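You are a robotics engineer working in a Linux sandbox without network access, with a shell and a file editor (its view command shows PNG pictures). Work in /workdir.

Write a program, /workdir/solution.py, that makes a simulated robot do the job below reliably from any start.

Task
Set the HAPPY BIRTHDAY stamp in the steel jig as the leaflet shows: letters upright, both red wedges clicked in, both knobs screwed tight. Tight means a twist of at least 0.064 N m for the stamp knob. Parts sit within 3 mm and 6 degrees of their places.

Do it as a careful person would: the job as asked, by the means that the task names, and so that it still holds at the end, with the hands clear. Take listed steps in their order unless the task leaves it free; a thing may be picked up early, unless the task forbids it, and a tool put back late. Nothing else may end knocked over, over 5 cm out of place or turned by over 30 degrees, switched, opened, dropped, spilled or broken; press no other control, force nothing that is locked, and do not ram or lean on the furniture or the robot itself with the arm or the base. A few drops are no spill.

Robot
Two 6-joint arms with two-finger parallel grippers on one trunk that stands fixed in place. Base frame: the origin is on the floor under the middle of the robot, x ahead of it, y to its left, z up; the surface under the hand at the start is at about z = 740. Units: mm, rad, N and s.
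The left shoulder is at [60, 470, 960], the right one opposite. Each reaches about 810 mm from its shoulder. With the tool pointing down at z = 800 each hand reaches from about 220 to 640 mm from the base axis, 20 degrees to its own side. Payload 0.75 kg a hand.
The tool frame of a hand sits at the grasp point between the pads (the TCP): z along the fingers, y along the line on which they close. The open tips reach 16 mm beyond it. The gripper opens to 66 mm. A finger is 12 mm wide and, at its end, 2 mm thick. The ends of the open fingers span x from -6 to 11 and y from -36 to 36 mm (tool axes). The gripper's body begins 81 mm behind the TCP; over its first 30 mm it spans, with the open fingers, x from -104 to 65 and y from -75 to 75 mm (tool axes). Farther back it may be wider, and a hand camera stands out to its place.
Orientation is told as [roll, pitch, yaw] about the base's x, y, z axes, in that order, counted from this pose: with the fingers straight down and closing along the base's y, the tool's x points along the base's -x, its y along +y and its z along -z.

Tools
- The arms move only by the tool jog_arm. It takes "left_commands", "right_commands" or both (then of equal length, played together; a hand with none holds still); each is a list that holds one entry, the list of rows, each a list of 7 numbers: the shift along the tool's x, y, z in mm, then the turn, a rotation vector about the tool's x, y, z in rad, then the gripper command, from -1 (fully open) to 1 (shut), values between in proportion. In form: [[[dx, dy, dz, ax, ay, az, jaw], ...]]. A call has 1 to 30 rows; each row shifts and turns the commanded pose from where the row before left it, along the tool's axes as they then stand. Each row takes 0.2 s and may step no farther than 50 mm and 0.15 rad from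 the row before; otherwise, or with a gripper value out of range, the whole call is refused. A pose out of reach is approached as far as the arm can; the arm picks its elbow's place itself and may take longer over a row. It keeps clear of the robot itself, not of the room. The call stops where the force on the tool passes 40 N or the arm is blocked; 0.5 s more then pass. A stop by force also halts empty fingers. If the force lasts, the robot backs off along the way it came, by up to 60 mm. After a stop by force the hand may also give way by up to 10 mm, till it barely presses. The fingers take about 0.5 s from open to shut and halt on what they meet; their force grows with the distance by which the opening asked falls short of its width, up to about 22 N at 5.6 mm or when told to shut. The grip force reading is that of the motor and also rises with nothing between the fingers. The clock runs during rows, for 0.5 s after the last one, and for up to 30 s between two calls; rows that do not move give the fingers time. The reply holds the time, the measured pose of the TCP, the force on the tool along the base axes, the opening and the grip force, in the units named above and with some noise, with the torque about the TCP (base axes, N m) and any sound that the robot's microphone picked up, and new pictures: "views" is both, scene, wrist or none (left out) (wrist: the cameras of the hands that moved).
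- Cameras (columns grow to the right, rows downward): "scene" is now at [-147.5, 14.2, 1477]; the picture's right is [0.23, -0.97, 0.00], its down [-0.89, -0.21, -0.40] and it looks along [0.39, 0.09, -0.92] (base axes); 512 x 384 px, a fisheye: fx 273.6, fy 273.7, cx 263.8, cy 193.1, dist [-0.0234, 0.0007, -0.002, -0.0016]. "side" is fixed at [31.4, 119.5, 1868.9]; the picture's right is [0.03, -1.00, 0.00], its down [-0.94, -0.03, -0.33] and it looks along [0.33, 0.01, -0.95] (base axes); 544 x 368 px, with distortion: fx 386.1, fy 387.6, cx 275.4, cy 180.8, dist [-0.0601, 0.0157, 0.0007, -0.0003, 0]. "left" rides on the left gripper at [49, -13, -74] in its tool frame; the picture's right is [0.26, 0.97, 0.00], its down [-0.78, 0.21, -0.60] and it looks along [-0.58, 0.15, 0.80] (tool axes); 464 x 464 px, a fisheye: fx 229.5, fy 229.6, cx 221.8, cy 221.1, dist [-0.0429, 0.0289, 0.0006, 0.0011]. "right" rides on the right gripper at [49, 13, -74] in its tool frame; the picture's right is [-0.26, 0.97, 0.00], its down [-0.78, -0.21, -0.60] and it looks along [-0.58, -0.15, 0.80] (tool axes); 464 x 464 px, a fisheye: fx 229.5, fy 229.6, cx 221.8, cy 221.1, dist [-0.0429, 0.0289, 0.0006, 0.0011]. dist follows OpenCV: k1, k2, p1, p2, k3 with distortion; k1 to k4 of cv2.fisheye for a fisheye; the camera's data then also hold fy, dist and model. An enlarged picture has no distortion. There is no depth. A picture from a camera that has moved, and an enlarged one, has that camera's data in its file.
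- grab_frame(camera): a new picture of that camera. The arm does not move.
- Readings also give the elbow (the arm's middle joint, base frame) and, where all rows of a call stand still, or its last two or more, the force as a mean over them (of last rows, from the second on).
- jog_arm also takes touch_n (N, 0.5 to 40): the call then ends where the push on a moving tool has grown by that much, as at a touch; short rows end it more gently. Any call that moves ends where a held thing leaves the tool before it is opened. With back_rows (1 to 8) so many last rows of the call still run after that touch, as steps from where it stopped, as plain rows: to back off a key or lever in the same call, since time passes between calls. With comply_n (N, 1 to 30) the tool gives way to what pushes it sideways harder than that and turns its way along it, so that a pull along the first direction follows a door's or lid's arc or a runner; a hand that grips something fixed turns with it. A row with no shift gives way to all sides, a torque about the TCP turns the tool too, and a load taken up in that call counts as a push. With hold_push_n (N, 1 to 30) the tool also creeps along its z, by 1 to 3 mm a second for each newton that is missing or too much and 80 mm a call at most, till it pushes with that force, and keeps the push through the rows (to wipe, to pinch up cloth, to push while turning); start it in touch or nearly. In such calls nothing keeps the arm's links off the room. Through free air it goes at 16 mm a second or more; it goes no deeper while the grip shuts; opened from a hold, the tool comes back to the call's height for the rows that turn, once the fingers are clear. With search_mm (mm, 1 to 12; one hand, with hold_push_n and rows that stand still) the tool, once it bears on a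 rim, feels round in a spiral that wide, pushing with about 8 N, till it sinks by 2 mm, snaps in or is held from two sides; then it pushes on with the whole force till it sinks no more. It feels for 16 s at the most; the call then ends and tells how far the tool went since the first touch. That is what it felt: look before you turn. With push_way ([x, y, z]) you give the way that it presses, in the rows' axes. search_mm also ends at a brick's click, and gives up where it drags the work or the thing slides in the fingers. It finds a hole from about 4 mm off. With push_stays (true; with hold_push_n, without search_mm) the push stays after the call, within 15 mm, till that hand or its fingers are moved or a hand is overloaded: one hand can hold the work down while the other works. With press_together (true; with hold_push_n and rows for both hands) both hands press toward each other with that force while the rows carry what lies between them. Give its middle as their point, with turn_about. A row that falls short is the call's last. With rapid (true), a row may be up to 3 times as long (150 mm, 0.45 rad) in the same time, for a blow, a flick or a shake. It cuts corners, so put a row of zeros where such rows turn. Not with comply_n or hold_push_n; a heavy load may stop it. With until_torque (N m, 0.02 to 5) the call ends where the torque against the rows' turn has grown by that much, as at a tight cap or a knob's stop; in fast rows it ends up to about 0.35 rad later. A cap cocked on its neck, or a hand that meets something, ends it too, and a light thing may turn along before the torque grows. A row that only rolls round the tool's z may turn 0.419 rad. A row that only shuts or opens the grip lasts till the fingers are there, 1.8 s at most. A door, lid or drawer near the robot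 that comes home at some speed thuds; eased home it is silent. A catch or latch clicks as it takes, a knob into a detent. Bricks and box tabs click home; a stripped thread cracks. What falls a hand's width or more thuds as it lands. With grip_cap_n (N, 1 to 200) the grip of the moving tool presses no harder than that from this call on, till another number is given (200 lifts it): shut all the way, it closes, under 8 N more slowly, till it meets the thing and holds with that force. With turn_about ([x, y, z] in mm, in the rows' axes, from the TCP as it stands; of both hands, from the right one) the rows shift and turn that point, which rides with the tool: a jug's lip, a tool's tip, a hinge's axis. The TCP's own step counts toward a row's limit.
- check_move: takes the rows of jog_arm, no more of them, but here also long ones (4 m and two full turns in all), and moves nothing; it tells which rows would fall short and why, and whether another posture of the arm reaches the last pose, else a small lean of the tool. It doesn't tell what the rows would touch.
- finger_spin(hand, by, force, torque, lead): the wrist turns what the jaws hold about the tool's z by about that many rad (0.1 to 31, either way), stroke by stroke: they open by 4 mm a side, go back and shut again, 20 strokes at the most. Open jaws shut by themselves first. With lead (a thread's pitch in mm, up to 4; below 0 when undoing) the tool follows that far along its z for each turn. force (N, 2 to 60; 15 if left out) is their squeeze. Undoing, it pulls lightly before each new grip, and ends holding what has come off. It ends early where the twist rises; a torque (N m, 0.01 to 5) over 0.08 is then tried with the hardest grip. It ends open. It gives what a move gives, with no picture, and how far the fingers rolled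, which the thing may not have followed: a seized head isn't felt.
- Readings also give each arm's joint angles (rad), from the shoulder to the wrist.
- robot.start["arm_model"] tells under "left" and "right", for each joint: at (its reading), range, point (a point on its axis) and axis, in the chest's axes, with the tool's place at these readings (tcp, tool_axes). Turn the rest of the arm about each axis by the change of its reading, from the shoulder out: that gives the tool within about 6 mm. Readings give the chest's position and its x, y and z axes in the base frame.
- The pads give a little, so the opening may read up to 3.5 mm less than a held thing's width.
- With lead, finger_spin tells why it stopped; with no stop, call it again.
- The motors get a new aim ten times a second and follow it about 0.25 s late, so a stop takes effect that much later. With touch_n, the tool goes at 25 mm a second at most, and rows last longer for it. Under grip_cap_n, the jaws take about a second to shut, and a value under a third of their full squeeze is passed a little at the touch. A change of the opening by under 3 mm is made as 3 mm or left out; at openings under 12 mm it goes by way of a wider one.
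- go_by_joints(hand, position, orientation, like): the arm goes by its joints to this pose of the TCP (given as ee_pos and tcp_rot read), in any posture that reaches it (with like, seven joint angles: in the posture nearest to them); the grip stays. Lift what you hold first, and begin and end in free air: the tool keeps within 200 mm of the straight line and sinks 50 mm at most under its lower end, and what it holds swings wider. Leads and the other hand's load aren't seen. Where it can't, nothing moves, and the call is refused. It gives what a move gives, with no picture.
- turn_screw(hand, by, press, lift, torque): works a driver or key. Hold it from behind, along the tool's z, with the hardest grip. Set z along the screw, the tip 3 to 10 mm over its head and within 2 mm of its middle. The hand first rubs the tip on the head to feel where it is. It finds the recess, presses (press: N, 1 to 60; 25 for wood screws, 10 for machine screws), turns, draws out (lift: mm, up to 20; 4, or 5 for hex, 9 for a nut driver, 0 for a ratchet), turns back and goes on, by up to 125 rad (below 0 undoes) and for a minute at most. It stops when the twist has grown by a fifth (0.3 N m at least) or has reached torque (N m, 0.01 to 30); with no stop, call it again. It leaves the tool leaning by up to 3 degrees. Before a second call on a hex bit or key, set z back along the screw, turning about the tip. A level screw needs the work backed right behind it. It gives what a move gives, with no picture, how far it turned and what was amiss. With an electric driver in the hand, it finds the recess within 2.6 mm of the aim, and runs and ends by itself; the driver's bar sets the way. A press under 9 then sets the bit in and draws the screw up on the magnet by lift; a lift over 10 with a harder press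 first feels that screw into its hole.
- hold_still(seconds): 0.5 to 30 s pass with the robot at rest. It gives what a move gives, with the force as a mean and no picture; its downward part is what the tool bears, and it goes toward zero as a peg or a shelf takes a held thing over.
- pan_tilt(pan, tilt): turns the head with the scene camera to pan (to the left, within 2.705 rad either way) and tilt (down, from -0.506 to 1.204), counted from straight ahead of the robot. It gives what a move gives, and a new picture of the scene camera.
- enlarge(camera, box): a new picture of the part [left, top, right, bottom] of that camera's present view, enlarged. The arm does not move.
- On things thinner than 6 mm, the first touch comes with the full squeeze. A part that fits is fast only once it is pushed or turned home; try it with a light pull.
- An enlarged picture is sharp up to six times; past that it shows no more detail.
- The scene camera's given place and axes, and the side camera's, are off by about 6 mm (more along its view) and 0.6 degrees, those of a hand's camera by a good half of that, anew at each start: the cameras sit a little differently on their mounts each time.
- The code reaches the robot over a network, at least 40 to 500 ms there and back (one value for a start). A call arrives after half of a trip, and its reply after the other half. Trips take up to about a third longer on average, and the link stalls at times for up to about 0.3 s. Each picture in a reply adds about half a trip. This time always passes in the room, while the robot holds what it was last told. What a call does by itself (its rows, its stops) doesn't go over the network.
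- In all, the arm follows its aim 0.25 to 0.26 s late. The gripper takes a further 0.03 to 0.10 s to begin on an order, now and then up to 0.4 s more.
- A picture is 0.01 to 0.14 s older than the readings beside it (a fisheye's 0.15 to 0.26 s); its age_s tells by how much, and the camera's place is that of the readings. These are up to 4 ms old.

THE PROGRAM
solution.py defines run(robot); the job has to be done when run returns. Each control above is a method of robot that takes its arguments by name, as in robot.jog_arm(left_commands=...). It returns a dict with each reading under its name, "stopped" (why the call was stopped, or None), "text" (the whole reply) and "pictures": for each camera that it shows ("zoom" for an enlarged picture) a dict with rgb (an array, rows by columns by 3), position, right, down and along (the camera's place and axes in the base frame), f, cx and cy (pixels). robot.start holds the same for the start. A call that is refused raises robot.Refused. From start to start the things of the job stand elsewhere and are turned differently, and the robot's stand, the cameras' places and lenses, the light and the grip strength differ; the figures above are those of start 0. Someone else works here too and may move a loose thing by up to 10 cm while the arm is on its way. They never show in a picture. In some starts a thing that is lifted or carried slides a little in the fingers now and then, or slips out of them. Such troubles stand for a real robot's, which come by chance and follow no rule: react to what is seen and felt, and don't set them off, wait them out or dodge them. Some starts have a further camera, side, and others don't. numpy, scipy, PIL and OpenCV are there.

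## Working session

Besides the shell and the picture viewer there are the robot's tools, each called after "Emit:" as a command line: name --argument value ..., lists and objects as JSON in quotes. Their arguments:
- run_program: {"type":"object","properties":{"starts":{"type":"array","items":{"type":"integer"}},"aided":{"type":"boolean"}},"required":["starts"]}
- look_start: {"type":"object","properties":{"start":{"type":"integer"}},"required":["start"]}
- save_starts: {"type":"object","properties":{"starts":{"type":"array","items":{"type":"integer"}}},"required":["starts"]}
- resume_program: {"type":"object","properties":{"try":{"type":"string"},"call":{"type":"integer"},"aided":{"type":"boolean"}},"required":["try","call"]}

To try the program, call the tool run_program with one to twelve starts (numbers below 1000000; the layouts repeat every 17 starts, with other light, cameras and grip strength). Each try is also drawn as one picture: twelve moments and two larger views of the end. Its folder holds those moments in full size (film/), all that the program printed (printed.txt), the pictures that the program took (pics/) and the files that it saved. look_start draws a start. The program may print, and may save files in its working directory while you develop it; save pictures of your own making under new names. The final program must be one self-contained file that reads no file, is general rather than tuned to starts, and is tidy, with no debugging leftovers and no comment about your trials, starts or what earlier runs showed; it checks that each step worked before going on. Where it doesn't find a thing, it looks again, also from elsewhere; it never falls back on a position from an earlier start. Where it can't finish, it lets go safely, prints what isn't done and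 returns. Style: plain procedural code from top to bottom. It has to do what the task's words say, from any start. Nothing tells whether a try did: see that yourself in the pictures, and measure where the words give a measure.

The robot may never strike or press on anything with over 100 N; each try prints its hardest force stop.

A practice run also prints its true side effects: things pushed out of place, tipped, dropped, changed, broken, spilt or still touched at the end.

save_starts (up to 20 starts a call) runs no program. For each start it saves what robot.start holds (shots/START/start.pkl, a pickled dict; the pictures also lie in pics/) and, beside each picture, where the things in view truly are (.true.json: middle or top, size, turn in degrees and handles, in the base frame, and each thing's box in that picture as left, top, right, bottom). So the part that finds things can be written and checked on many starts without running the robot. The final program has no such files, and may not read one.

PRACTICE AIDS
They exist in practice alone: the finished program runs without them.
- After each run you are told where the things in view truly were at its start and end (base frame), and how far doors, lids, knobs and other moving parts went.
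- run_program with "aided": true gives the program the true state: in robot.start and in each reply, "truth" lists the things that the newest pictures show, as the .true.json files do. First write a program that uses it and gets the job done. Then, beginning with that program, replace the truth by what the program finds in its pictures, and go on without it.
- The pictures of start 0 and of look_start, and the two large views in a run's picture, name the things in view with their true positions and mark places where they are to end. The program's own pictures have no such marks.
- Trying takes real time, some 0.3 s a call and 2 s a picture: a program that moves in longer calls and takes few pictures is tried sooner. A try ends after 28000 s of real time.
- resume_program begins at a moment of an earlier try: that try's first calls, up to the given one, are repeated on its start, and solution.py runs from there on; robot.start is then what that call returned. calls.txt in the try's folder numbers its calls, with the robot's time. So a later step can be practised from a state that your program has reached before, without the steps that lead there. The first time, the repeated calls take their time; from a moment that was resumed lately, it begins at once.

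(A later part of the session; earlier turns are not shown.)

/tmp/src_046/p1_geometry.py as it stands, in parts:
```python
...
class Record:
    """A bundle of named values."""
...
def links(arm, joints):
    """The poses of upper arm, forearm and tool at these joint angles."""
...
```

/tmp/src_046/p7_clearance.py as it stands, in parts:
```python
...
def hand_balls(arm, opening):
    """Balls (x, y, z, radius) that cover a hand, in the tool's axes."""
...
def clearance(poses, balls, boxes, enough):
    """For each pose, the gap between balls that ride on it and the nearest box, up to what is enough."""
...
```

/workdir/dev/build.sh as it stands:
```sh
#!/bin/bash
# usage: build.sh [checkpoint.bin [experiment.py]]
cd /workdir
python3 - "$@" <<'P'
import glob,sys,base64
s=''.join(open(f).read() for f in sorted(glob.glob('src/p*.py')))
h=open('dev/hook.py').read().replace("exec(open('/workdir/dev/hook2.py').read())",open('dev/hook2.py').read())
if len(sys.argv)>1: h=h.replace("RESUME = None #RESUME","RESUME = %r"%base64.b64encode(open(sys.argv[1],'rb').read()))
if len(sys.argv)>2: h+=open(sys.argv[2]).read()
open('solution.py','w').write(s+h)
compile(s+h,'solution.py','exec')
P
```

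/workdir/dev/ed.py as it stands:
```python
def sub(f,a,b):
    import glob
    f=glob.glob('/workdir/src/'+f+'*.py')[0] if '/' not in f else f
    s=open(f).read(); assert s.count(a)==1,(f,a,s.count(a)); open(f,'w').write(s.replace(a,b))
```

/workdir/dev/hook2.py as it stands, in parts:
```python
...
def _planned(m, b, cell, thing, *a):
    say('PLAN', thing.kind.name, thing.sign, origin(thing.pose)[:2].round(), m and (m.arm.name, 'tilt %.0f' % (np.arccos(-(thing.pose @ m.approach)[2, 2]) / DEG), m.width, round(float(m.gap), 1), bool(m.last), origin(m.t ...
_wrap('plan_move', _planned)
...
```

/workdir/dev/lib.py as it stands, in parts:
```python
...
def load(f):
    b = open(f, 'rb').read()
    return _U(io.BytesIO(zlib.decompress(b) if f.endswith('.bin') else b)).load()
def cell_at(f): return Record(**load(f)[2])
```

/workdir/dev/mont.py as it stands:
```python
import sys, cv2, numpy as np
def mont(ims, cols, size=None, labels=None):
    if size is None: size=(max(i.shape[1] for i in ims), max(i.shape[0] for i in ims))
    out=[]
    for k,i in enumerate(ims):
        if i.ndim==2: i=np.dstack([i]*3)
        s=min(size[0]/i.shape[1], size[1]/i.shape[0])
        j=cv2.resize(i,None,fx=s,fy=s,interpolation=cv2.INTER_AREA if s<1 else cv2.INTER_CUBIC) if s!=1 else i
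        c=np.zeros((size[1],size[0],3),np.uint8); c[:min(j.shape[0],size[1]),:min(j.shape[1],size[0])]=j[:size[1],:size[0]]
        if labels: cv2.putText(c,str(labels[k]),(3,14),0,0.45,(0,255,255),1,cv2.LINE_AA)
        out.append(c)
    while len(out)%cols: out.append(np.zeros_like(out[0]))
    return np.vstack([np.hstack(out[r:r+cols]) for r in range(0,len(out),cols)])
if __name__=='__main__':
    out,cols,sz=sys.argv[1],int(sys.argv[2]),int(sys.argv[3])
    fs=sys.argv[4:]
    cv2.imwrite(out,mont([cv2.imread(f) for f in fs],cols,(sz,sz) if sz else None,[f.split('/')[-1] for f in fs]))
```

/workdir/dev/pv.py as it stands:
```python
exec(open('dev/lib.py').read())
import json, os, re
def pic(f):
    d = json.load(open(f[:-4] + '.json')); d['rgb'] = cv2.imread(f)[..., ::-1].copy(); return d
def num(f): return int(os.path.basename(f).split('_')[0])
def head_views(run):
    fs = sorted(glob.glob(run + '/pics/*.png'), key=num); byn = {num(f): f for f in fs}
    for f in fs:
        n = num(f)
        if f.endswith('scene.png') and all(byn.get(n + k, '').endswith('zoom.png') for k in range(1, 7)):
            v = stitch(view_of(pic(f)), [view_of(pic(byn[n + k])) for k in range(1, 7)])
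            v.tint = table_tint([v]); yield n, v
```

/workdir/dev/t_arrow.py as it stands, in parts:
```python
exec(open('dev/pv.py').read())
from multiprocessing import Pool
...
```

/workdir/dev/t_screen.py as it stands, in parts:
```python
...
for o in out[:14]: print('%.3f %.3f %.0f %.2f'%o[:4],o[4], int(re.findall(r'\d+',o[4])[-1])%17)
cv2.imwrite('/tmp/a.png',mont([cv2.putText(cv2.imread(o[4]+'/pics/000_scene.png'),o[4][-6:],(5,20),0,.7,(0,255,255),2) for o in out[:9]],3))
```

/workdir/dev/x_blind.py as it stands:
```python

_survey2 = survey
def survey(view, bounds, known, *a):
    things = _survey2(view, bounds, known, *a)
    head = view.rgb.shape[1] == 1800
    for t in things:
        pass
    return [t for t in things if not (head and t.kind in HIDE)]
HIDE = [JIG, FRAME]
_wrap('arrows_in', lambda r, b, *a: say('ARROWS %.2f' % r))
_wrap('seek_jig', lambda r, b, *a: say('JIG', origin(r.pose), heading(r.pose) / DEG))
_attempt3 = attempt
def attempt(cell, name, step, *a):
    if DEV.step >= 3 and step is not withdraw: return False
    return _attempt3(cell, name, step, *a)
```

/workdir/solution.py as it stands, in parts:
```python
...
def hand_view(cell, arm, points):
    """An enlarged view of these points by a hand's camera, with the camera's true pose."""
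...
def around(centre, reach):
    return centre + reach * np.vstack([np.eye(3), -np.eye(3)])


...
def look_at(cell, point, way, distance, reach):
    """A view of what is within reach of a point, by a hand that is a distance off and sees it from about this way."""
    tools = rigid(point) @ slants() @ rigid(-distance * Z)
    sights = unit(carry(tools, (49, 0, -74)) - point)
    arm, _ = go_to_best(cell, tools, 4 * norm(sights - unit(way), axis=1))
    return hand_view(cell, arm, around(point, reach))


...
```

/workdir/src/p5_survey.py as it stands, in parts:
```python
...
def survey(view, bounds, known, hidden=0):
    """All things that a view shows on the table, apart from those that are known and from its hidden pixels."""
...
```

```bash
cd /workdir && cat src/p6_arms.py src/p7_clearance.py; grep -nE "JIG|TROUBLE|REPLY" runs/050_start257/say.txt | cut -c1-260 | head -20
```

```text
# ---------------------------------------------------------------- moving an arm

JOINT_LOW = np.array([-2.0, -1.5, 0.47, -2.9, 0.2, -2.9])
JOINT_HIGH = np.array([2.0, 1.2, 2.9, 2.9, 2.05, 2.9])
SAG = np.array([0, -8, 0, 2, -2, 0]) * 1e-3
LEAST_STEP = np.array([1, 1, 1.5, 3, 3, 3]) * 1e-3
STIFFNESS = np.array([43, 265, 227, 10, 37, 10]) * 1e3
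WIDE_OPEN = 66.0


def read_tool(reply, name):
    return rigid(reply[name + '_ee_pos'], Rotation.from_euler('xyz', reply[name + '_tcp_rot']).as_rotvec()) @ DOWN


def arm_of(start, name):
    """An arm's state. Joints and tool are the true ones, as far as its errors are calibrated."""
    lens = view_of(start['pictures'][name])
    mount = inv(read_tool(start, name)) @ lens.pose
    shoulder = np.array([60.0, 470 * SIDES[name], 960])
    arm = Record(name=name, side=SIDES[name], lens=lens, nominal_shoulder=shoulder, shoulder=shoulder,
                 nominal_mount=mount, mount=mount, offsets=np.zeros(6), lean=np.zeros(6), push=0.0,
                 opening=WIDE_OPEN, width=WIDE_OPEN, load=None, hold=None, parked=False, tint=None)
    locate(arm, read_tool(start, name))
    arm.goal = arm.tool
    return arm


def read_joints(arm, read):
    return joints_for(Record(shoulder=arm.nominal_shoulder), read, nearest=True)


def locate(arm, read):
    arm.read = read
    arm.joints = read_joints(arm, read) + arm.offsets
    arm.tool = tool_at(arm, arm.joints)
    if arm.load:
        arm.load.pose = arm.tool @ arm.hold


def note(cell, reply):
    cell.clicks += any(sound in str(reply.get('heard')) for sound in ('snap', 'click'))
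    for arm in cell.arms:
        arm.width = reply[arm.name + '_width']
        locate(arm, read_tool(reply, arm.name))
    return reply


def jog(cell, arm, steps, **options):
    """Play rows of six numbers with the arm's present opening."""
    rows = [[*map(float, step), 1 - 2 * float(arm.opening) / WIDE_OPEN] for step in steps]
    arm.parked = False
    for first in range(0, len(rows), 30):
        reply = note(cell, cell.robot.jog_arm(**{arm.name + '_commands': [rows[first:first + 30]]}, **options))
        if reply['stopped']:
            arm.lean, arm.push, arm.goal = -SAG / play_at(arm.joints), 0.0, arm.tool
            if not options:
                raise Trouble(f"the {arm.name} arm was stopped: {reply['stopped']}")
            break
    return reply


def play_at(joints):
    """How far each joint's aim has to go back before friction lets the joint follow."""
    return (np.array([3.5, 30, 10, 5, 7, 5]) + np.multiply.outer(joints[..., 1], [0, 13, 0, 0, 0, 0])) * 1e-3


def give_at(arm, joints):
    """How far each joint's aim has to go on for the fingertips to push down with one newton."""
    nudged = carry(tool_at(arm, joints[:, None] + 1e-4 * np.eye(6)), FINGERTIP)
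    return (carry(tool_at(arm, joints), FINGERTIP)[:, 2:] - nudged[..., 2]) / 1e-4 / STIFFNESS


def follow(cell, arm, path, lead=0.5, push=0.0, **options):
    """Move along a path of joint angles from its first on, and come to push down by so many newtons on the way.

    Each aim leads its joint by a share of the play, in the direction in which the joint goes. For a push, the
    shoulder is not led upward, so that the hand never pulls on what it holds.
    """
    if not np.isfinite(path).all() or (np.abs(np.diff(path, axis=0)) > 1).any():
        raise Trouble(f'a move is out of the {arm.name} arm\'s reach')
    leans, least = [arm.lean], -lead * np.array([1, push == 0, 1, 1, 1, 1])
    for step in np.diff(path, axis=0):
        leans.append(np.clip(leans[-1] + step / LEAST_STEP, least, lead))
    pushes = arm.push + np.clip(push - arm.push, *np.outer((-3, 3), np.arange(len(path))))[:, None]
    aims = tool_at(arm, path - arm.offsets + SAG + leans * play_at(path) + pushes * give_at(arm, path))
    steps = []
    for change in inv(aims[:-1]) @ aims[1:]:
        count = int(max(norm(origin(change)) / 49, norm(turn_of(change)) / 0.149)) + 1
        turn = turn_of(change) / count
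        steps += [[*carry(rigid(turn=-k * turn), origin(change) / count), *turn] for k in range(count)]
    arm.lean, arm.push, arm.goal = leans[-1], pushes[-1, 0], tool_at(arm, path[-1])
    return jog(cell, arm, steps + [np.zeros(6)] * 2, **options)


def line(start, end, stride):
    """Poses along a straight way, at most a stride apart; a degree of turn counts as three mm."""
    shift, turn = origin(end) - origin(start), turn_of(end @ inv(start))
    shares = np.linspace(0, 1, 2 + int(max(norm(shift), 3 * norm(turn) / DEG) / stride))[1:, None]
    return rigid(origin(start) + shares * shift, shares * turn) @ rigid(-origin(start)) @ start


def glide(cell, arm, *tools, stride=8.0, touching=False, **options):
    """Move in straight lines: from where the tool is or, while it is touching something, from its last goal."""
    start = arm.goal if touching else arm.tool
    ways = [line(*ends, stride) for ends in zip((start, *tools), tools)]
    return follow(cell, arm, joints_for(arm, np.vstack([start[None], *ways])), **options)


def ease(cell, arm):
    """Take the push off a hand that bears on something."""
    follow(cell, arm, np.linspace(joints_for(arm, arm.goal), arm.joints, 2 + int(arm.push / 3)), lead=0)


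def miss(arm, tool, point=FINGERTIP):
    return carry(tool, point) - carry(arm.tool, point)


def settle(cell, arm, tool, tolerance, point=FINGERTIP):
    """Glide to a pose, and correct till a point of the tool is within a tolerance of it that grows after some tries."""
    for extra in 0.3 * np.maximum(np.arange(-3, 7), 0):
        reply = glide(cell, arm, tool)
        if norm(miss(arm, tool, point)) < tolerance + extra or reply[arm.name + '_ft_force'][2] > 14:
            break
    if norm(miss(arm, tool, point)) > tolerance + 2:
        raise Trouble(f'the {arm.name} hand does not get where it is sent')


def feel_round(cell, arm, tool, radius):
    """Take a hand that bears on something once round a level circle."""
    glide(cell, arm, *rigid(carry(about(Z, np.arange(9) * np.pi / 4), radius * X)) @ tool, tool, touching=True)


def set_jaws(cell, arm, opening):
    arm.opening = opening
    jog(cell, arm, np.zeros((4, 6)))


def raised(pose, height):
    return rigid(np.multiply.outer(height, Z)) @ pose


# ---------------------------------------------------------------- keeping clear of things

def hand_balls(arm, opening):
    """Balls (x, y, z, radius) that cover a hand, in the tool's axes."""
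    balls = [(55, -14 * arm.side, -83, 16), (35, 0, -102, 19), (-82, 0, -122, 31), (-45, 0, -112, 25),
             (0, 0, -135, 48), (0, 0, -175, 42), (0, 0, -205, 48)] + [(0, y, -97, 24) for y in range(-60, 61, 20)]
    for s in (-1, 1):
        for share in (0.02, 0.1, 0.2, 0.32, 0.46, 0.62, 0.8, 1):
            (left, right), (inner, outer), z = (tip + share * np.subtract(root, tip) for tip, root in FINGER)
            radius, y = (outer - inner) / 2, s * (opening + inner + outer) / 2
            balls += [(x, y, z, radius) for x in np.linspace(left + 0.6 * radius, right - 0.6 * radius, 4)]
        balls += [(x, s * (opening / 2 + 12), z, 13) for x in (-9, 16) for z in (-34, -50, -66)]
    return np.array(balls)


def load_balls(kind, hold):
    points = kind.shape.points[::len(kind.shape.points) // 80]
    return np.c_[carry(hold, points), np.zeros(len(points))]


def boxes_of(things):
    return [(thing.pose @ place, half, rounding) for thing in things for place, half, rounding in thing.kind.boxes]


def obstacles(cell, *but):
    """Boxes (pose, half sizes, rounding) for table, walls, the robot's deck, the next table and the things."""
    (_, right), (back, left) = cell.bounds
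    room = [((0, -2000, 0), (2000, 2000, TABLE)),
            ((0, -2000, 0), (2000, right, 2000)), ((back, -2000, 0), (2000, 2000, 2000)),
            ((-500, -700, 0), (182, 700, 835)), ((0, left, 0), (2000, 2000, 860))]
    return ([(rigid(np.add(low, high) / 2), np.subtract(high, low) / 2, 0.0) for low, high in room]
            + boxes_of([thing for thing in cell.things if thing not in but]))


def clearance(poses, balls, boxes, enough):
    """For each pose, the gap between balls that ride on it and the nearest box, up to what is enough."""
    gaps = np.full(len(poses), float(enough))
    centres = carry(poses, balls[:, :3]).reshape(-1, 3)
    radii, owners = np.tile(balls[:, 3], len(poses)), np.repeat(np.arange(len(poses)), len(balls))
    low, high = (np.ascontiguousarray(centres.T + s * (radii + enough)) for s in (-1, 1))
    for pose, half, rounding in boxes if len(poses) else ():
        middle, extent = origin(pose)[:, None], np.abs(pose[:3, :3]) @ half[:, None]
        near = np.flatnonzero(((low < middle + extent) & (high > middle - extent)).all(0))
        beyond = np.abs((centres[near] - origin(pose)) @ pose[:3, :3]) - half + rounding
        distance = norm(np.maximum(beyond, 0), axis=1) + np.minimum(beyond.max(1), 0) - rounding
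        np.minimum.at(gaps, owners[near], distance - radii[near])
    return gaps


FOREARM_BALLS = np.array([(0, 0, z, 45) for z in range(0, 300, 50)], float)


def arm_clearance(arm, joints, opening, boxes, enough, load=np.zeros((0, 4))):
    _, forearm, tool = links(arm, joints)
    return np.minimum(clearance(tool, np.vstack([hand_balls(arm, opening), load]), boxes, enough),
                      clearance(forearm, FOREARM_BALLS, boxes, enough))


def strain(joints):
    """A cost that grows as a joint nears the end of its range, and is infinite beyond it."""
    slack = np.nan_to_num(np.minimum(joints - JOINT_LOW, JOINT_HIGH - joints), nan=-1).min(-1)
    return np.where(slack > 0, np.exp(-slack / 0.12), np.inf)


def sweep(arm, start, end):
    """Joint angles evenly on the way from one set to another, a row apart.

    An arm that is nearly straight goes slowly, because its joints' friction then reads as a large force.
    """
    tools = tool_at(arm, np.linspace(start, end, 11))
    changes = inv(tools[:-1]) @ tools[1:]
    rows = 10 * max(norm(origin(changes), axis=1).max() / 36, norm(turn_of(changes), axis=1).max() / 0.135)
    rows = max(rows, np.abs(end - start).max() / 0.25) * np.interp(min(start[2], end[2]), (0.9, 1.3), (3, 1))
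    return np.linspace(start, end, 2 + int(rows))[1:]


def parking(arm):
    return joints_for(arm, rigid((250, 480 * arm.side, 1000)) @ DOWN)


def travel(cell, arm, tool):
    """Go to a pose through free air, in an arc as high as it takes. The other arm is parked first."""
    goal, start = joints_for(arm, tool), arm.joints
    if not np.isfinite(goal).all():
        raise Trouble(f'a place is out of the {arm.name} arm\'s reach')
    if np.abs(goal - parking(arm)).max() > 0.01:
        park(cell, *[other for other in cell.arms if other is not arm])
    boxes = obstacles(cell, arm.load)
    load = load_balls(arm.load.kind, arm.hold) if arm.load else np.zeros((0, 4))
    opening = max(arm.opening, arm.width)
    ends = arm_clearance(arm, np.array([start, goal]), opening, boxes, 25, load)
    best = (-np.inf, None)
    for middle, lift in itertools.product(([], [parking(arm)]), (0.05, 0.12, 0.22, 0.35)):
        up = np.array([0, -lift, 0, 0, 0, 0])
        stops = [start, start + up, *middle, goal + up, goal]
        legs = [sweep(arm, *leg) for leg in zip(stops, stops[1:])]
        gaps = [arm_clearance(arm, leg, opening, boxes, 25, load).min() for leg in legs]
        room = min(gaps[0] - (ends[0] - 25), *gaps[1:-1], gaps[-1] - (ends[1] - 25))
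        best = max(best, (room, legs), key=lambda route: route[0])
        if room > 22:
            break
    if best[0] < 8:
        raise Trouble(f'the {arm.name} arm has no free way')
    follow(cell, arm, np.vstack([start, *best[1]]))


def park(cell, *arms):
    for arm in arms:
        if not arm.parked:
            travel(cell, arm, tool_at(arm, parking(arm)))
            arm.parked = True
20:[123 386s] TROUBLE the jig is not found 
34:[172 565s] TROUBLE the jig is not found 
48:[224 762s] TROUBLE the jig is not found 
62:[270 934s] TROUBLE the jig is not found 
71:[295 1015s] JIG [447.18 -34.58 740.64] -90.01230070145816
73:[302 1054s] REPLY jog_arm {} stopped in row 30 (right hand): the arm was blocked (upper arm on something outside); the commanded pose is now the measured one ['the right upper arm leant on something, up to 44 N', 'hardest press of base, trunk or arm so far:
74:[302 1054s] TROUBLE the right arm was stopped: stopped in row 30 (right hand): the arm was blocked (upper arm on something outside); the commanded pose is now the measured one 
75:[303 1057s] REPLY jog_arm {} None ['the right upper arm leant on something, up to 21 N', 'hardest press of base, trunk or arm so far: 42 N']
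79:[311 1073s] REPLY jog_arm {} None ['hardest press of base, trunk or arm so far: 42 N']
80:[312 1080s] REPLY jog_arm {} None ['hardest press of base, trunk or arm so far: 42 N']
81:[313 1084s] REPLY jog_arm {} None ['hardest press of base, trunk or arm so far: 42 N']
83:[315 1091s] REPLY jog_arm {} None ['hardest press of base, trunk or arm so far: 42 N']
84:[316 1098s] REPLY jog_arm {} None ['hardest press of base, trunk or arm so far: 42 N']
86:[318 1102s] REPLY jog_arm {} None ['hardest press of base, trunk or arm so far: 42 N']
88:[320 1104s] REPLY jog_arm {} None ['hardest press of base, trunk or arm so far: 42 N']
90:[322 1108s] REPLY jog_arm {} None ['hardest press of base, trunk or arm so far: 42 N']
91:[323 1114s] REPLY jog_arm {} None ['hardest press of base, trunk or arm so far: 42 N']
93:[325 1120s] REPLY jog_arm {} None ['hardest press of base, trunk or arm so far: 42 N']
95:[327 1125s] REPLY jog_arm {} None ['hardest press of base, trunk or arm so far: 42 N']
96:[328 1132s] REPLY jog_arm {} None ['hardest press of base, trunk or arm so far: 42 N']
```

```bash
cd /workdir && cat > dev/t_back.py <<'E'
exec(open('dev/lib.py').read())
log=load('runs/050_start257/log.pkl')
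for c,name,kw,r in log:
    if 296<=c<=304: print(c,name,r['right_ee_pos'],r['right_tcp_rot'],r['right_joint angles'],r['right_elbow'],r['stopped'])
# extremes over all hooked runs
lo=[]
for f in sorted(glob.glob('runs/04[0-9]*/moves.pkl')+glob.glob('runs/03[5-9]*/moves.pkl')):
    try: m=load(f)
    except Exception as e: continue
    J=np.array([x[5] for x in m]); lo.append((J[:,1].min(),f))
lo.sort(); print(len(lo)); print([(round(a,2),b.split('/')[1]) for a,b in lo[:12]], np.median([a for a,_ in lo]))
E
python3 dev/t_back.py; grep -l "leant on\|hardest press" runs/*/say.txt; ls runs/050_start257/film
```

```text
296 jog_arm [463.1, -154.6, 985.2] [0.223, -0.028, -0.047] [0.602, 0.436, 0.0, 1.222, 0.166, 1.328, 0.618] [209.0, -368.1, 1206.9] None
297 jog_arm [464.0, -122.9, 1008.6] [0.021, -0.222, 1.297] [0.654, 0.513, 0.0, 1.019, 0.15, 1.443, -0.651] [218.0, -348.9, 1192.0] None
298 jog_arm [457.8, -93.3, 1030.4] [-0.218, -0.06, 2.647] [0.71, 0.583, 0.0, 0.829, 0.131, 1.546, -1.923] [223.0, -329.9, 1177.9] None
299 jog_arm [454.4, -75.8, 1014.6] [-0.171, 0.063, -2.892] [0.742, 0.681, 0.0, 0.705, 0.12, 1.618, -2.641] [233.3, -311.1, 1156.1] None
301 jog_arm [352.1, -199.5, 1114.3] [-0.278, 0.016, 2.213] [0.773, -0.04, 0.0, 1.463, -0.051, 1.445, -1.443] [94.1, -436.9, 1262.0] None
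302 jog_arm [236.9, -351.5, 1032.2] [-0.286, -0.253, 1.009] [0.806, -0.707, 0.0, 2.307, -0.243, 1.246, -0.124] [-44.0, -578.0, 1226.9] stopped in row 30 (right hand): the arm was blocked (upper arm on something outside); the commanded pose is now the measured one
303 jog_arm [254.9, -477.9, 998.7] [0.007, -0.037, -0.011] [-0.051, -0.559, 0.0, 2.288, 0.009, 1.375, -0.042] [-48.0, -464.9, 1246.2] None
58
[(np.float64(-0.59), '040_start203'), (np.float64(-0.59), '035_start179'), (np.float64(-0.59), '049_start250'), (np.float64(-0.58), '039_start182'), (np.float64(-0.58), '049_start262'), (np.float64(-0.58), '035_start174'), (np.float64(-0.58), '045_start230'), (np.float64(-0.58), '035_start180'), (np.float64(-0.58), '049_start263'), (np.float64(-0.58), '040_start202'), (np.float64(-0.58), '035_start170'), (np.float64(-0.58), '035_start173')] -0.5764627796243413
runs/050_start257/say.txt
00_0s.png
01_52s.png
02_98s.png
03_175s.png
04_271s.png
05_424s.png
06_577s.png
07_768s.png
08_943s.png
09_1114s.png
10_1302s.png
11_1546s.png
```

```bash
cd /workdir && python3 - <<'E'
exec(open('dev/ed.py').read())
sub('p7','''FOREARM_BALLS = np.array([(0, 0, z, 45) for z in range(0, 300, 50)], float)
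''','''ELBOW_BALLS = np.array([(0, 0, 300, 45)], float)
FOREARM_BALLS = np.array([(0, 0, z, 45) for z in range(0, 300, 50)], float)
''')
sub('p7','''    _, forearm, tool = links(arm, joints)
    return np.minimum(clearance(tool, np.vstack([hand_balls(arm, opening), load]), boxes, enough),
                      clearance(forearm, FOREARM_BALLS, boxes, enough))
''','''    covers = ELBOW_BALLS, FOREARM_BALLS, np.vstack([hand_balls(arm, opening), load])
    return np.min([clearance(poses, balls, boxes, enough) for poses, balls in zip(links(arm, joints), covers)], 0)
''')
E
python3 - <<'E'
exec(open('dev/pv.py').read())
arm=Record(shoulder=np.array([60.,-470,960])); out=[]
for f in sorted(glob.glob('runs/04[0-9]*/log.pkl')+glob.glob('runs/03[5-9]*/log.pkl')+glob.glob('runs/050*/log.pkl')):
    try: log=load(f)
    except Exception: continue
    J=np.array([r['right_joint angles'] for c,n,k,r in log if 'right_joint angles' in r])
    y=-470+300*np.sin(J[:,1])*np.sin(J[:,0]); out.append((round(y.min()),f.split('/')[1]))
out.sort(); print(out[:12], np.median([o[0] for o in out]))
c=cell_at(sorted(glob.glob('runs/050_start257/ck*.bin'))[-1]); print(c.bounds)
fs=[f for f in sorted(glob.glob(f'runs/050_start257/v*survey.jpg')) if cv2.imread(f).shape[1]!=1800]
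print(len(fs))
fs=fs[:6]+fs[-21:-15]
cv2.imwrite('/tmp/a.png',mont([cv2.putText(cv2.resize(cv2.imread(f),(380,380)),os.path.basename(f)[:5],(5,20),0,.6,(0,0,255),2) for f in fs],4))
E
```

```text
[(-611, '050_start257'), (-546, '045_start220'), (-545, '039_start186'), (-540, '035_start169'), (-540, '045_start237'), (-539, '040_start203'), (-536, '035_start175'), (-536, '039_start192'), (-524, '035_start171'), (-524, '039_start188'), (-516, '040_start204'), (-513, '039_start191')] -500.0
(array([ 218., -642.]), array([918., 578.]))
80
```

View /tmp/a.png

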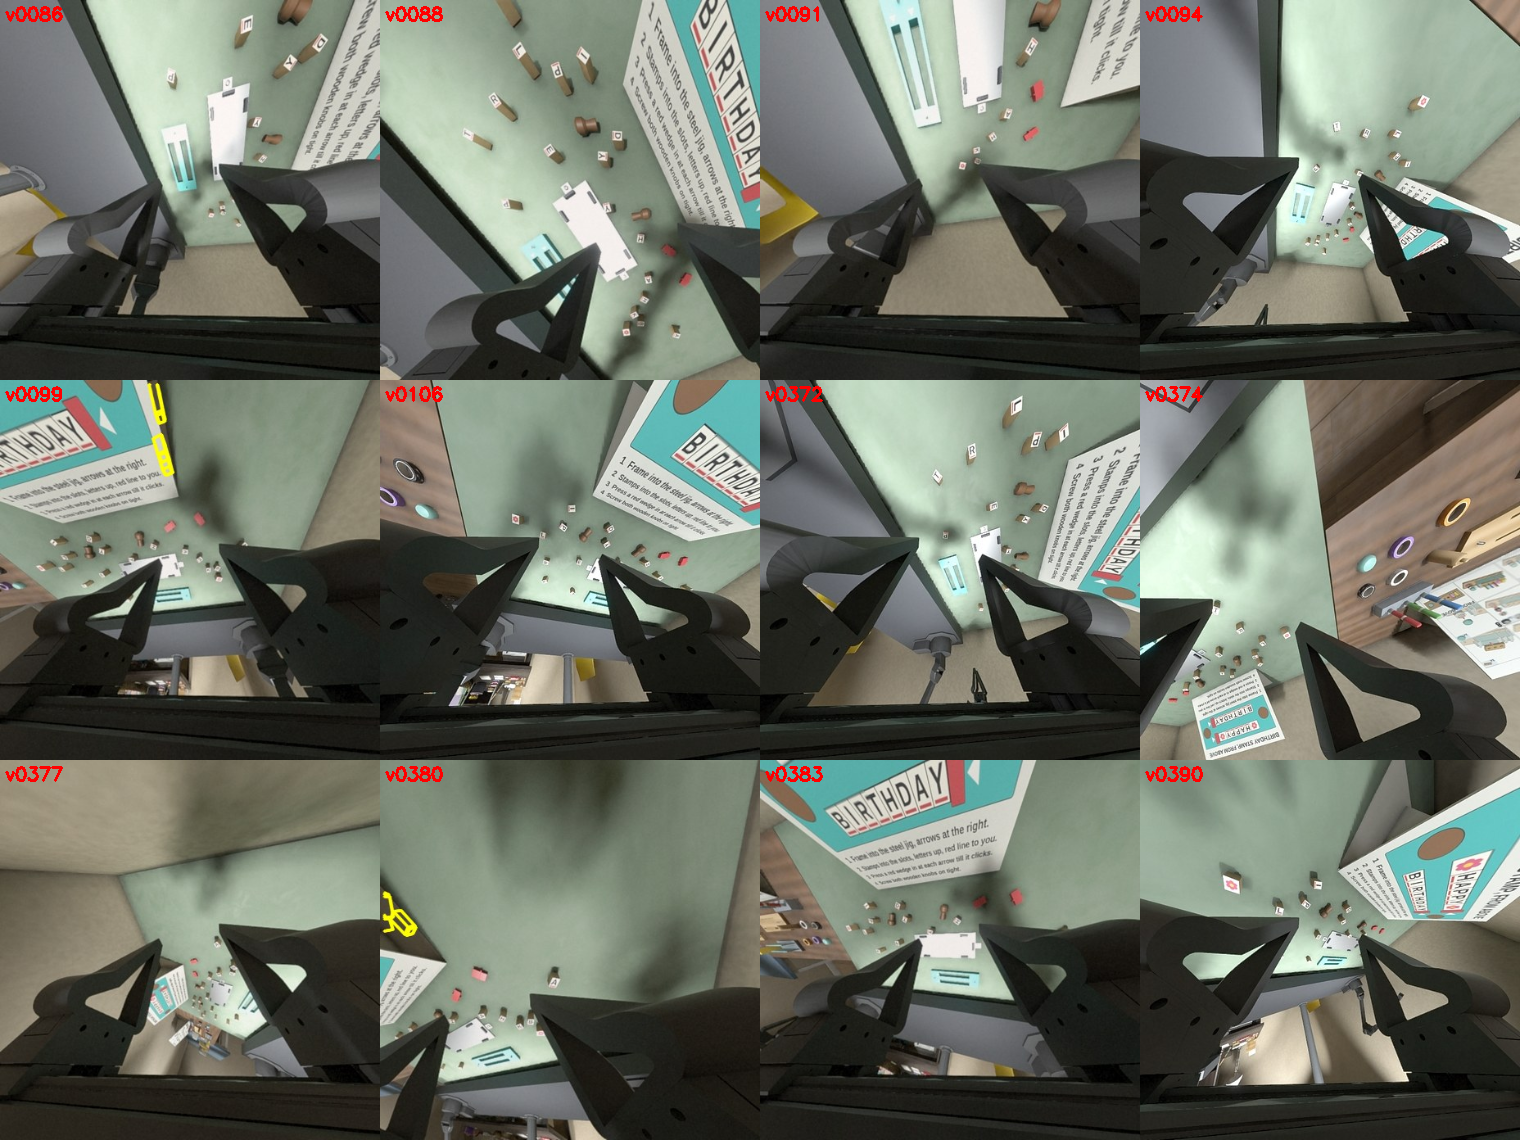

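```bash
cd /workdir && python3 - <<'E'
exec(open('dev/ed.py').read())
sub('pa','''    return hand_view(cell, arm, around(point, reach))
''','''    return hand_view(cell, arm, around(point, np.array([reach, reach, min(reach, 60)])))
''')
sub('dev/hook2.py',"np.arccos(-(thing.pose @ m.approach)[2, 2])","np.arccos(min(1, -(thing.pose @ m.approach)[2, 2]))")
E
bash dev/build.sh && cat dev/x_blind.py >> solution.py && python3 -m py_compile solution.py && echo ok
```

```text
ok
```

Emit:
run_program --starts '[257,266,250,259]'

```text
start 257: the program ran to its end; ended at 1168 s after 349 calls; force stops 0; side effects: none; picture: runs/051_start257/film.png
truly, at the start (base frame, mm): stamp frame middle [286.0, -66.0, 754.0], turned 89.0 degrees; flower stamp middle [552.0, 401.0, 758.0], turned -178.0 degrees; letter h stamp middle [474.0, -254.0, 758.0], turned -151.0 degrees; letter a stamp middle [514.0, -206.0, 758.0], turned 161.0 degrees; letter p stamp middle [316.0, 138.0, 758.0], turned 150.0 degrees; letter p stamp middle [575.0, 259.0, 758.0], turned 165.0 degrees; letter y stamp middle [520.0, 6.0, 758.0], turned 162.0 degrees; flower stamp middle [369.0, -324.0, 758.0], turned 67.0 degrees; letter b stamp middle [423.0, -319.0, 758.0], turned -124.0 degrees; letter i stamp middle [630.0, 250.0, 758.0], turned -159.0 degrees; letter r stamp middle [438.0, 289.0, 758.0], turned -3.0 degrees; letter t stamp middle [346.0, 278.0, 758.0], turned 30.0 degrees; letter h stamp middle [552.0, -98.0, 758.0], turned 143.0 degrees; letter d stamp middle [618.0, 113.0, 758.0], turned -124.0 degrees; letter a stamp middle [498.0, -412.0, 758.0], turned -137.0 degrees; letter y stamp middle [571.0, 99.0, 758.0], turned 54.0 degrees
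truly, at the end (base frame, mm): stamp frame middle [452.0, -33.0, 762.0], turned -90.0 degrees; flower stamp middle [552.0, 401.0, 758.0], turned -178.0 degrees; letter h stamp middle [474.0, -254.0, 758.0], turned -151.0 degrees; letter a stamp middle [514.0, -206.0, 758.0], turned 161.0 degrees; letter p stamp middle [316.0, 138.0, 758.0], turned 150.0 degrees; letter p stamp middle [575.0, 259.0, 758.0], turned 165.0 degrees; letter y stamp middle [520.0, 6.0, 758.0], turned 162.0 degrees; flower stamp middle [369.0, -324.0, 758.0], turned 67.0 degrees; letter b stamp middle [423.0, -319.0, 758.0], turned -124.0 degrees; letter i stamp middle [630.0, 250.0, 758.0], turned -159.0 degrees; letter r stamp middle [438.0, 289.0, 758.0], turned -3.0 degrees; letter t stamp middle [346.0, 278.0, 758.0], turned 30.0 degrees; letter h stamp middle [552.0, -98.0, 758.0], turned 143.0 degrees; letter d stamp middle [618.0, 113.0, 758.0], turned -124.0 degrees; letter a stamp middle [498.0, -412.0, 758.0], turned -137.0 degrees; letter y stamp middle [571.0, 99.0, 758.0], turned 54.0 degrees
Trouble in getting the parts within reach: no frame is found.
Trouble in getting the parts within reach: no frame is found.
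Trouble in getting the parts within reach: no frame is found.
Trouble in getting the parts within reach: the right arm was stopped: stopped in row 3 (right hand): the arm was blocked (upper arm on something outside); the commanded pose is now the measured one.
Not done: setting * in *HAPPY*; setting H in *HAPPY*; setting A in *HAPPY*; setting P in *HAPPY*; setting P in *HAPPY*; setting Y in *HAPPY*; setting * in *HAPPY*; setting B in BIRTHDAY; setting I in BIRTHDAY; setting R in BIRTHDAY; setting T in BIRTHDAY; setting H in BIRTHDAY; setting D in BIRTHDAY; setting A in BIRTHDAY; setting Y in BIRTHDAY; clicking the wedge in after *HAPPY*; clicking the wedge in after BIRTHDAY; screwing the left knob tight; screwing the right knob tight; leaving the spare stamps as they were; checking the rows.

start 266: the program ran to its end; ended at 689 s after 220 calls; force stops 0; side effects: none; picture: runs/051_start266/film.png
truly, at the start (base frame, mm): stamp frame middle [688.0, -412.0, 754.0], turned 34.0 degrees; flower stamp middle [605.0, -51.0, 758.0], turned 96.0 degrees; letter h stamp middle [428.0, -342.0, 758.0], turned -165.0 degrees; letter a stamp middle [496.0, -429.0, 758.0], turned 76.0 degrees; letter p stamp middle [578.0, 218.0, 758.0], turned -76.0 degrees; letter p stamp middle [409.0, -114.0, 758.0], turned 36.0 degrees; letter y stamp middle [569.0, -3.0, 758.0], turned 156.0 degrees; flower stamp middle [656.0, -270.0, 758.0], turned 85.0 degrees; letter b stamp middle [421.0, -394.0, 758.0], turned -125.0 degrees; letter i stamp middle [356.0, 7.0, 758.0], turned -23.0 degrees; letter r stamp middle [541.0, 355.0, 758.0], turned 137.0 degrees; letter t stamp middle [347.0, 198.0, 758.0], turned 60.0 degrees; letter h stamp middle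 [647.0, 110.0, 758.0], turned 127.0 degrees; letter d stamp middle [623.0, -10.0, 758.0], turned -142.0 degrees; letter a stamp middle [622.0, -161.0, 758.0], turned -29.0 degrees; letter y stamp middle [621.0, 280.0, 758.0], turned 40.0 degrees
truly, at the end (base frame, mm): stamp frame middle [502.0, -83.0, 762.0], turned -90.0 degrees; flower stamp middle [605.0, -51.0, 758.0], turned 96.0 degrees; letter h stamp middle [428.0, -342.0, 758.0], turned -165.0 degrees; letter a stamp middle [496.0, -429.0, 758.0], turned 76.0 degrees; letter p stamp middle [578.0, 218.0, 758.0], turned -76.0 degrees; letter p stamp middle [409.0, -114.0, 758.0], turned 36.0 degrees; letter y stamp middle [309.0, -83.0, 758.0], turned 71.0 degrees; flower stamp middle [656.0, -270.0, 758.0], turned 85.0 degrees; letter b stamp middle [421.0, -394.0, 758.0], turned -125.0 degrees; letter i stamp middle [356.0, 7.0, 758.0], turned -23.0 degrees; letter r stamp middle [541.0, 355.0, 758.0], turned 137.0 degrees; letter t stamp middle [347.0, 198.0, 758.0], turned 60.0 degrees; letter h stamp middle [647.0, 110.0, 758.0], turned 127.0 degrees; letter d stamp middle [623.0, -10.0, 758.0], turned -142.0 degrees; letter a stamp middle [622.0, -161.0, 758.0], turned -29.0 degrees; letter y stamp middle [621.0, 280.0, 758.0], turned 40.0 degrees
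Not done: setting * in *HAPPY*; setting H in *HAPPY*; setting A in *HAPPY*; setting P in *HAPPY*; setting P in *HAPPY*; setting Y in *HAPPY*; setting * in *HAPPY*; setting B in BIRTHDAY; setting I in BIRTHDAY; setting R in BIRTHDAY; setting T in BIRTHDAY; setting H in BIRTHDAY; setting D in BIRTHDAY; setting A in BIRTHDAY; setting Y in BIRTHDAY; clicking the wedge in after *HAPPY*; clicking the wedge in after BIRTHDAY; screwing the left knob tight; screwing the right knob tight; leaving the spare stamps as they were; checking the rows.

start 250: the program ran to its end; ended at 945 s after 268 calls; force stops 0; side effects: none; picture: runs/051_start250/film.png
truly, at the start (base frame, mm): stamp frame middle [301.0, -78.0, 754.0], turned 110.0 degrees; flower stamp middle [364.0, 226.0, 758.0], turned -90.0 degrees; letter h stamp middle [552.0, -128.0, 758.0], turned 3.0 degrees; letter a stamp middle [588.0, -98.0, 758.0], turned -101.0 degrees; letter p stamp middle [449.0, 444.0, 758.0], turned 34.0 degrees; letter p stamp middle [546.0, 385.0, 758.0], turned 95.0 degrees; letter y stamp middle [480.0, 104.0, 758.0], turned 94.0 degrees; flower stamp middle [602.0, 11.0, 758.0], turned -176.0 degrees; letter b stamp middle [467.0, -403.0, 758.0], turned -63.0 degrees; letter i stamp middle [527.0, 58.0, 758.0], turned -170.0 degrees; letter r stamp middle [298.0, 78.0, 758.0], turned -14.0 degrees; letter t stamp middle [619.0, 314.0, 758.0], turned 27.0 degrees; letter h stamp middle [663.0, 339.0, 758.0], turned 143.0 degrees; letter d stamp middle [423.0, 321.0, 758.0], turned 24.0 degrees; letter a stamp middle [422.0, -225.0, 758.0], turned -54.0 degrees; letter y stamp middle [571.0, 61.0, 758.0], turned -86.0 degrees
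truly, at the end (base frame, mm): stamp frame middle [452.0, -33.0, 762.0], turned -90.0 degrees; flower stamp middle [364.0, 226.0, 758.0], turned -90.0 degrees; letter h stamp middle [552.0, -128.0, 758.0], turned 3.0 degrees; letter a stamp middle [588.0, -98.0, 758.0], turned -101.0 degrees; letter p stamp middle [449.0, 444.0, 758.0], turned 34.0 degrees; letter p stamp middle [546.0, 385.0, 758.0], turned 95.0 degrees; letter y stamp middle [480.0, 104.0, 758.0], turned 94.0 degrees; flower stamp middle [602.0, 11.0, 758.0], turned -176.0 degrees; letter b stamp middle [467.0, -403.0, 758.0], turned -63.0 degrees; letter i stamp middle [527.0, 58.0, 758.0], turned -170.0 degrees; letter r stamp middle [298.0, 78.0, 758.0], turned -14.0 degrees; letter t stamp middle [619.0, 314.0, 758.0], turned 27.0 degrees; letter h stamp middle [663.0, 339.0, 758.0], turned 143.0 degrees; letter d stamp middle [423.0, 321.0, 758.0], turned 24.0 degrees; letter a stamp middle [422.0, -225.0, 758.0], turned -54.0 degrees; letter y stamp middle [571.0, 61.0, 758.0], turned -86.0 degrees
Trouble in getting the parts within reach: the jig is not found.
Trouble in getting the parts within reach: no frame is found.
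Not done: setting * in *HAPPY*; setting H in *HAPPY*; setting A in *HAPPY*; setting P in *HAPPY*; setting P in *HAPPY*; setting Y in *HAPPY*; setting * in *HAPPY*; setting B in BIRTHDAY; setting I in BIRTHDAY; setting R in BIRTHDAY; setting T in BIRTHDAY; setting H in BIRTHDAY; setting D in BIRTHDAY; setting A in BIRTHDAY; setting Y in BIRTHDAY; clicking the wedge in after *HAPPY*; clicking the wedge in after BIRTHDAY; screwing the left knob tight; screwing the right knob tight; leaving the spare stamps as they were; checking the rows.

start 259: the program ran to its end; ended at 469 s after 153 calls; force stops 0; side effects: none; picture: runs/051_start259/film.png
truly, at the start (base frame, mm): stamp frame middle [566.0, -490.0, 754.0], turned 3.0 degrees; flower stamp middle [299.0, -2.0, 758.0], turned -117.0 degrees; letter h stamp middle [485.0, -260.0, 758.0], turned 138.0 degrees; letter a stamp middle [494.0, -395.0, 758.0], turned -164.0 degrees; letter p stamp middle [404.0, 86.0, 758.0], turned -72.0 degrees; letter p stamp middle [319.0, -47.0, 758.0], turned -61.0 degrees; letter y stamp middle [347.0, -102.0, 758.0], turned 170.0 degrees; flower stamp middle [549.0, -185.0, 758.0], turned 95.0 degrees; letter b stamp middle [427.0, -276.0, 758.0], turned 22.0 degrees; letter i stamp middle [552.0, -132.0, 758.0], turned -8.0 degrees; letter r stamp middle [430.0, 296.0, 758.0], turned 70.0 degrees; letter t stamp middle [584.0, 75.0, 758.0], turned -55.0 degrees; letter h stamp middle [539.0, 316.0, 758.0], turned -86.0 degrees; letter d stamp middle [511.0, 356.0, 758.0], turned 12.0 degrees; letter a stamp middle [389.0, -217.0, 758.0], turned 116.0 degrees; letter y stamp middle [398.0, 213.0, 758.0], turned 48.0 degrees
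truly, at the end (base frame, mm): stamp frame middle [452.0, -82.0, 762.0], turned -90.0 degrees; flower stamp middle [299.0, -2.0, 758.0], turned -117.0 degrees; letter h stamp middle [485.0, -260.0, 758.0], turned 138.0 degrees; letter a stamp middle [494.0, -395.0, 758.0], turned -164.0 degrees; letter p stamp middle [404.0, 86.0, 758.0], turned -72.0 degrees; letter p stamp middle [319.0, -47.0, 758.0], turned -61.0 degrees; letter y stamp middle [347.0, -102.0, 758.0], turned 170.0 degrees; flower stamp middle [549.0, -185.0, 758.0], turned 95.0 degrees; letter b stamp middle [427.0, -276.0, 758.0], turned 22.0 degrees; letter i stamp middle [552.0, -132.0, 758.0], turned -8.0 degrees; letter r stamp middle [430.0, 296.0, 758.0], turned 70.0 degrees; letter t stamp middle [584.0, 75.0, 758.0], turned -55.0 degrees; letter h stamp middle [539.0, 316.0, 758.0], turned -86.0 degrees; letter d stamp middle [511.0, 356.0, 758.0], turned 12.0 degrees; letter a stamp middle [389.0, -217.0, 758.0], turned 116.0 degrees; letter y stamp middle [398.0, 213.0, 758.0], turned 48.0 degrees
Not done: setting * in *HAPPY*; setting H in *HAPPY*; setting A in *HAPPY*; setting P in *HAPPY*; setting P in *HAPPY*; setting Y in *HAPPY*; setting * in *HAPPY*; setting B in BIRTHDAY; setting I in BIRTHDAY; setting R in BIRTHDAY; setting T in BIRTHDAY; setting H in BIRTHDAY; setting D in BIRTHDAY; setting A in BIRTHDAY; setting Y in BIRTHDAY; clicking the wedge in after *HAPPY*; clicking the wedge in after BIRTHDAY; screwing the left knob tight; screwing the right knob tight; leaving the spare stamps as they were; checking the rows.
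```

```bash
cd /workdir && grep -nE "JIG|TROUBLE|leant" runs/051_start257/say.txt | cut -c1-330 | head -20; python3 - <<'E'
exec(open('dev/lib.py').read())
log=load('runs/051_start257/log.pkl')
k=[i for i,l in enumerate(log) if l[3]['stopped']][0]
for c,name,kw,r in log[k-4:k+3]:
    J=r['right_joint angles']; print(c,list(kw),len(list(kw.values())[0][0]),r['right_ee_pos'],J,r['right_elbow'],'corner y %.0f'%(-470+300*np.sin(J[1])*np.sin(J[0])),r['stopped'])
c=cell_at(sorted(glob.glob('runs/051_start257/ck*.bin'))[-1]); print(c.bounds, c.arms[1].shoulder, c.arms[1].offsets)
B=[]
for r in sorted(glob.glob('runs/04[0-5]_*')):
    f=sorted(glob.glob(r+'/ck*.bin'))
    if f: B.append(np.ravel(cell_at(f[-1]).bounds))
B=np.array(B); print(B.min(0),np.median(B,0),B.max(0))
E
```

```text
12:[97 291s] JIG [447.11 -33.46 740.92] -89.96137585869448
24:[141 464s] TROUBLE no frame is found 
43:[202 664s] TROUBLE no frame is found 
60:[260 880s] TROUBLE no frame is found 
68:[285 971s] REPLY jog_arm {} None ['the right upper arm leant on something, up to 32 N', 'hardest press of base, trunk or arm so far: 32 N']
69:[286 972s] REPLY jog_arm {} stopped in row 3 (right hand): the arm was blocked (upper arm on something outside); the commanded pose is now the measured one ['the right upper arm leant on something, up to 44 N', 'hardest press of base, trunk or arm so far: 42 N', 'stopped in row 3 (right hand): the arm was blocked (upper arm o
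70:[286 972s] TROUBLE the right arm was stopped: stopped in row 3 (right hand): the arm was blocked (upper arm on something outside); the commanded pose is now the measured one 
71:[287 975s] REPLY jog_arm {} None ['the right upper arm leant on something, up to 21 N', 'hardest press of base, trunk or arm so far: 42 N']
280 ['right_commands'] 15 [617.7, -169.3, 987.7] [0.611, 0.813, 0.0, 0.637, -0.389, 1.311, -2.63] [272.0, -322.0, 1123.2] corner y -345 None
282 ['right_commands'] 25 [453.5, -76.1, 1015.7] [0.744, 0.67, 0.0, 0.719, 0.122, 1.609, -2.639] [232.0, -312.0, 1158.2] corner y -344 None
284 ['right_commands'] 30 [360.3, -222.1, 1123.0] [0.709, -0.089, 0.0, 1.494, -0.037, 1.428, -1.496] [84.7, -449.1, 1263.9] corner y -487 None
285 ['right_commands'] 30 [236.0, -380.4, 1035.7] [0.675, -0.812, 0.0, 2.353, -0.215, 1.241, -0.211] [-78.0, -580.9, 1209.9] corner y -606 None
286 ['right_commands'] 10 [234.5, -385.7, 1026.3] [0.667, -0.812, 0.0, 2.382, -0.222, 1.234, -0.168] [-79.0, -578.9, 1210.0] corner y -605 stopped in row 3 (right hand): the arm was blocked (upper arm on something outside); the commanded pose is now the measured one
287 ['right_commands'] 11 [255.1, -476.5, 1001.9] [-0.047, -0.569, 0.0, 2.285, 0.014, 1.377, -0.045] [-51.1, -465.0, 1245.0] corner y -462 None
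295 ['right_commands'] 30 [532.9, -404.1, 1056.5] [0.045, 0.155, 0.0, 1.447, 0.243, 1.18, 1.178] [164.9, -465.2, 1247.1] corner y -468 None
(array([ 218., -642.]), array([918., 578.])) [  60.82 -470.18  960.83] [-0.    0.   -0.    0.    0.04 -0.01]
[ 214. -742.  918.  482.] [ 222. -690.  926.  530.] [ 222. -638.  978.  586.]
```

```bash
cd /workdir && python3 - <<'E'
exec(open('dev/ed.py').read())
sub('p7','((0, -2000, 0), (2000, right, 2000))','((-2000, -2000, 0), (2000, right, 2000))')
E
sed -n 1,24p runs/051_start257/say.txt | cut -c1-200; python3 - <<'E'
exec(open('dev/pv.py').read())
fs=[f for f in sorted(glob.glob(f'runs/051_start257/v*survey.jpg')) if cv2.imread(f).shape[1]!=1800]
fs=fs[:12]
cv2.imwrite('/tmp/a.png',mont([cv2.putText(cv2.resize(cv2.imread(f),(380,380)),os.path.basename(f)[:5],(5,20),0,.6,(0,0,255),2) for f in fs],4))
E
```

```text
[0 0s] STEP 1 calibrate
[11 13s] ARROWS 0.03
[11 13s] ARROWS 0.00
[11 13s] survey {'leaflet': 1, 'jig': 1, 'frame': 1, 'wedge': 2, 'knob': 2} **AABDEHHIKLPPRTYY []
[74 211s] adjust 4 47 (array([-0.28,  0.  , -0.06,  0.51,  1.76, -2.35]), array([0.25, 3.59, 7.25]), array([-0.32,  0.  , -0.09])) (array([-0.14,  0.26, -0.23,  0.15,  2.11, -0.49]), array([1.1 , 0.61
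[76 224s] STEP 2 fetch_hemmed_in
[83 224s] ARROWS 0.02
[83 224s] ARROWS 0.00
[83 224s] survey {'leaflet': 1, 'jig': 1, 'frame': 1, 'wedge': 2, 'knob': 2} **AABDEHHIKLPPRTYY []
[86 245s] survey {'leaflet': 0, 'jig': 0, 'frame': 0, 'wedge': 0, 'knob': 0}  []
[88 251s] survey {'leaflet': 0, 'jig': 1, 'frame': 0, 'wedge': 0, 'knob': 0}  []
[97 291s] JIG [447.11 -33.46 740.92] -89.96137585869448
[102 316s] survey {'leaflet': 0, 'jig': 0, 'frame': 0, 'wedge': 0, 'knob': 0}  []
[105 326s] survey {'leaflet': 0, 'jig': 0, 'frame': 0, 'wedge': 0, 'knob': 0}  []
[108 334s] survey {'leaflet': 0, 'jig': 0, 'frame': 0, 'wedge': 0, 'knob': 0}  []
[110 339s] survey {'leaflet': 0, 'jig': 0, 'frame': 0, 'wedge': 0, 'knob': 0}  []
[114 352s] survey {'leaflet': 0, 'jig': 0, 'frame': 0, 'wedge': 0, 'knob': 0}  []
[116 356s] survey {'leaflet': 0, 'jig': 0, 'frame': 0, 'wedge': 0, 'knob': 0}  []
[120 371s] survey {'leaflet': 0, 'jig': 0, 'frame': 0, 'wedge': 0, 'knob': 0}  []
[123 379s] survey {'leaflet': 0, 'jig': 0, 'frame': 0, 'wedge': 0, 'knob': 0} ????_ [('stamp', None, array([ 833., -214.,  750.])), ('stamp', None, array([ 739., -205.,  758.])), ('stamp', None, array
[129 408s] survey {'leaflet': 0, 'jig': 0, 'frame': 0, 'wedge': 0, 'knob': 0}  []
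[135 437s] survey {'leaflet': 0, 'jig': 0, 'frame': 0, 'wedge': 0, 'knob': 0}  []
[141 464s] survey {'leaflet': 0, 'jig': 0, 'frame': 0, 'wedge': 0, 'knob': 0}  []
[141 464s] TROUBLE no frame is found 
```

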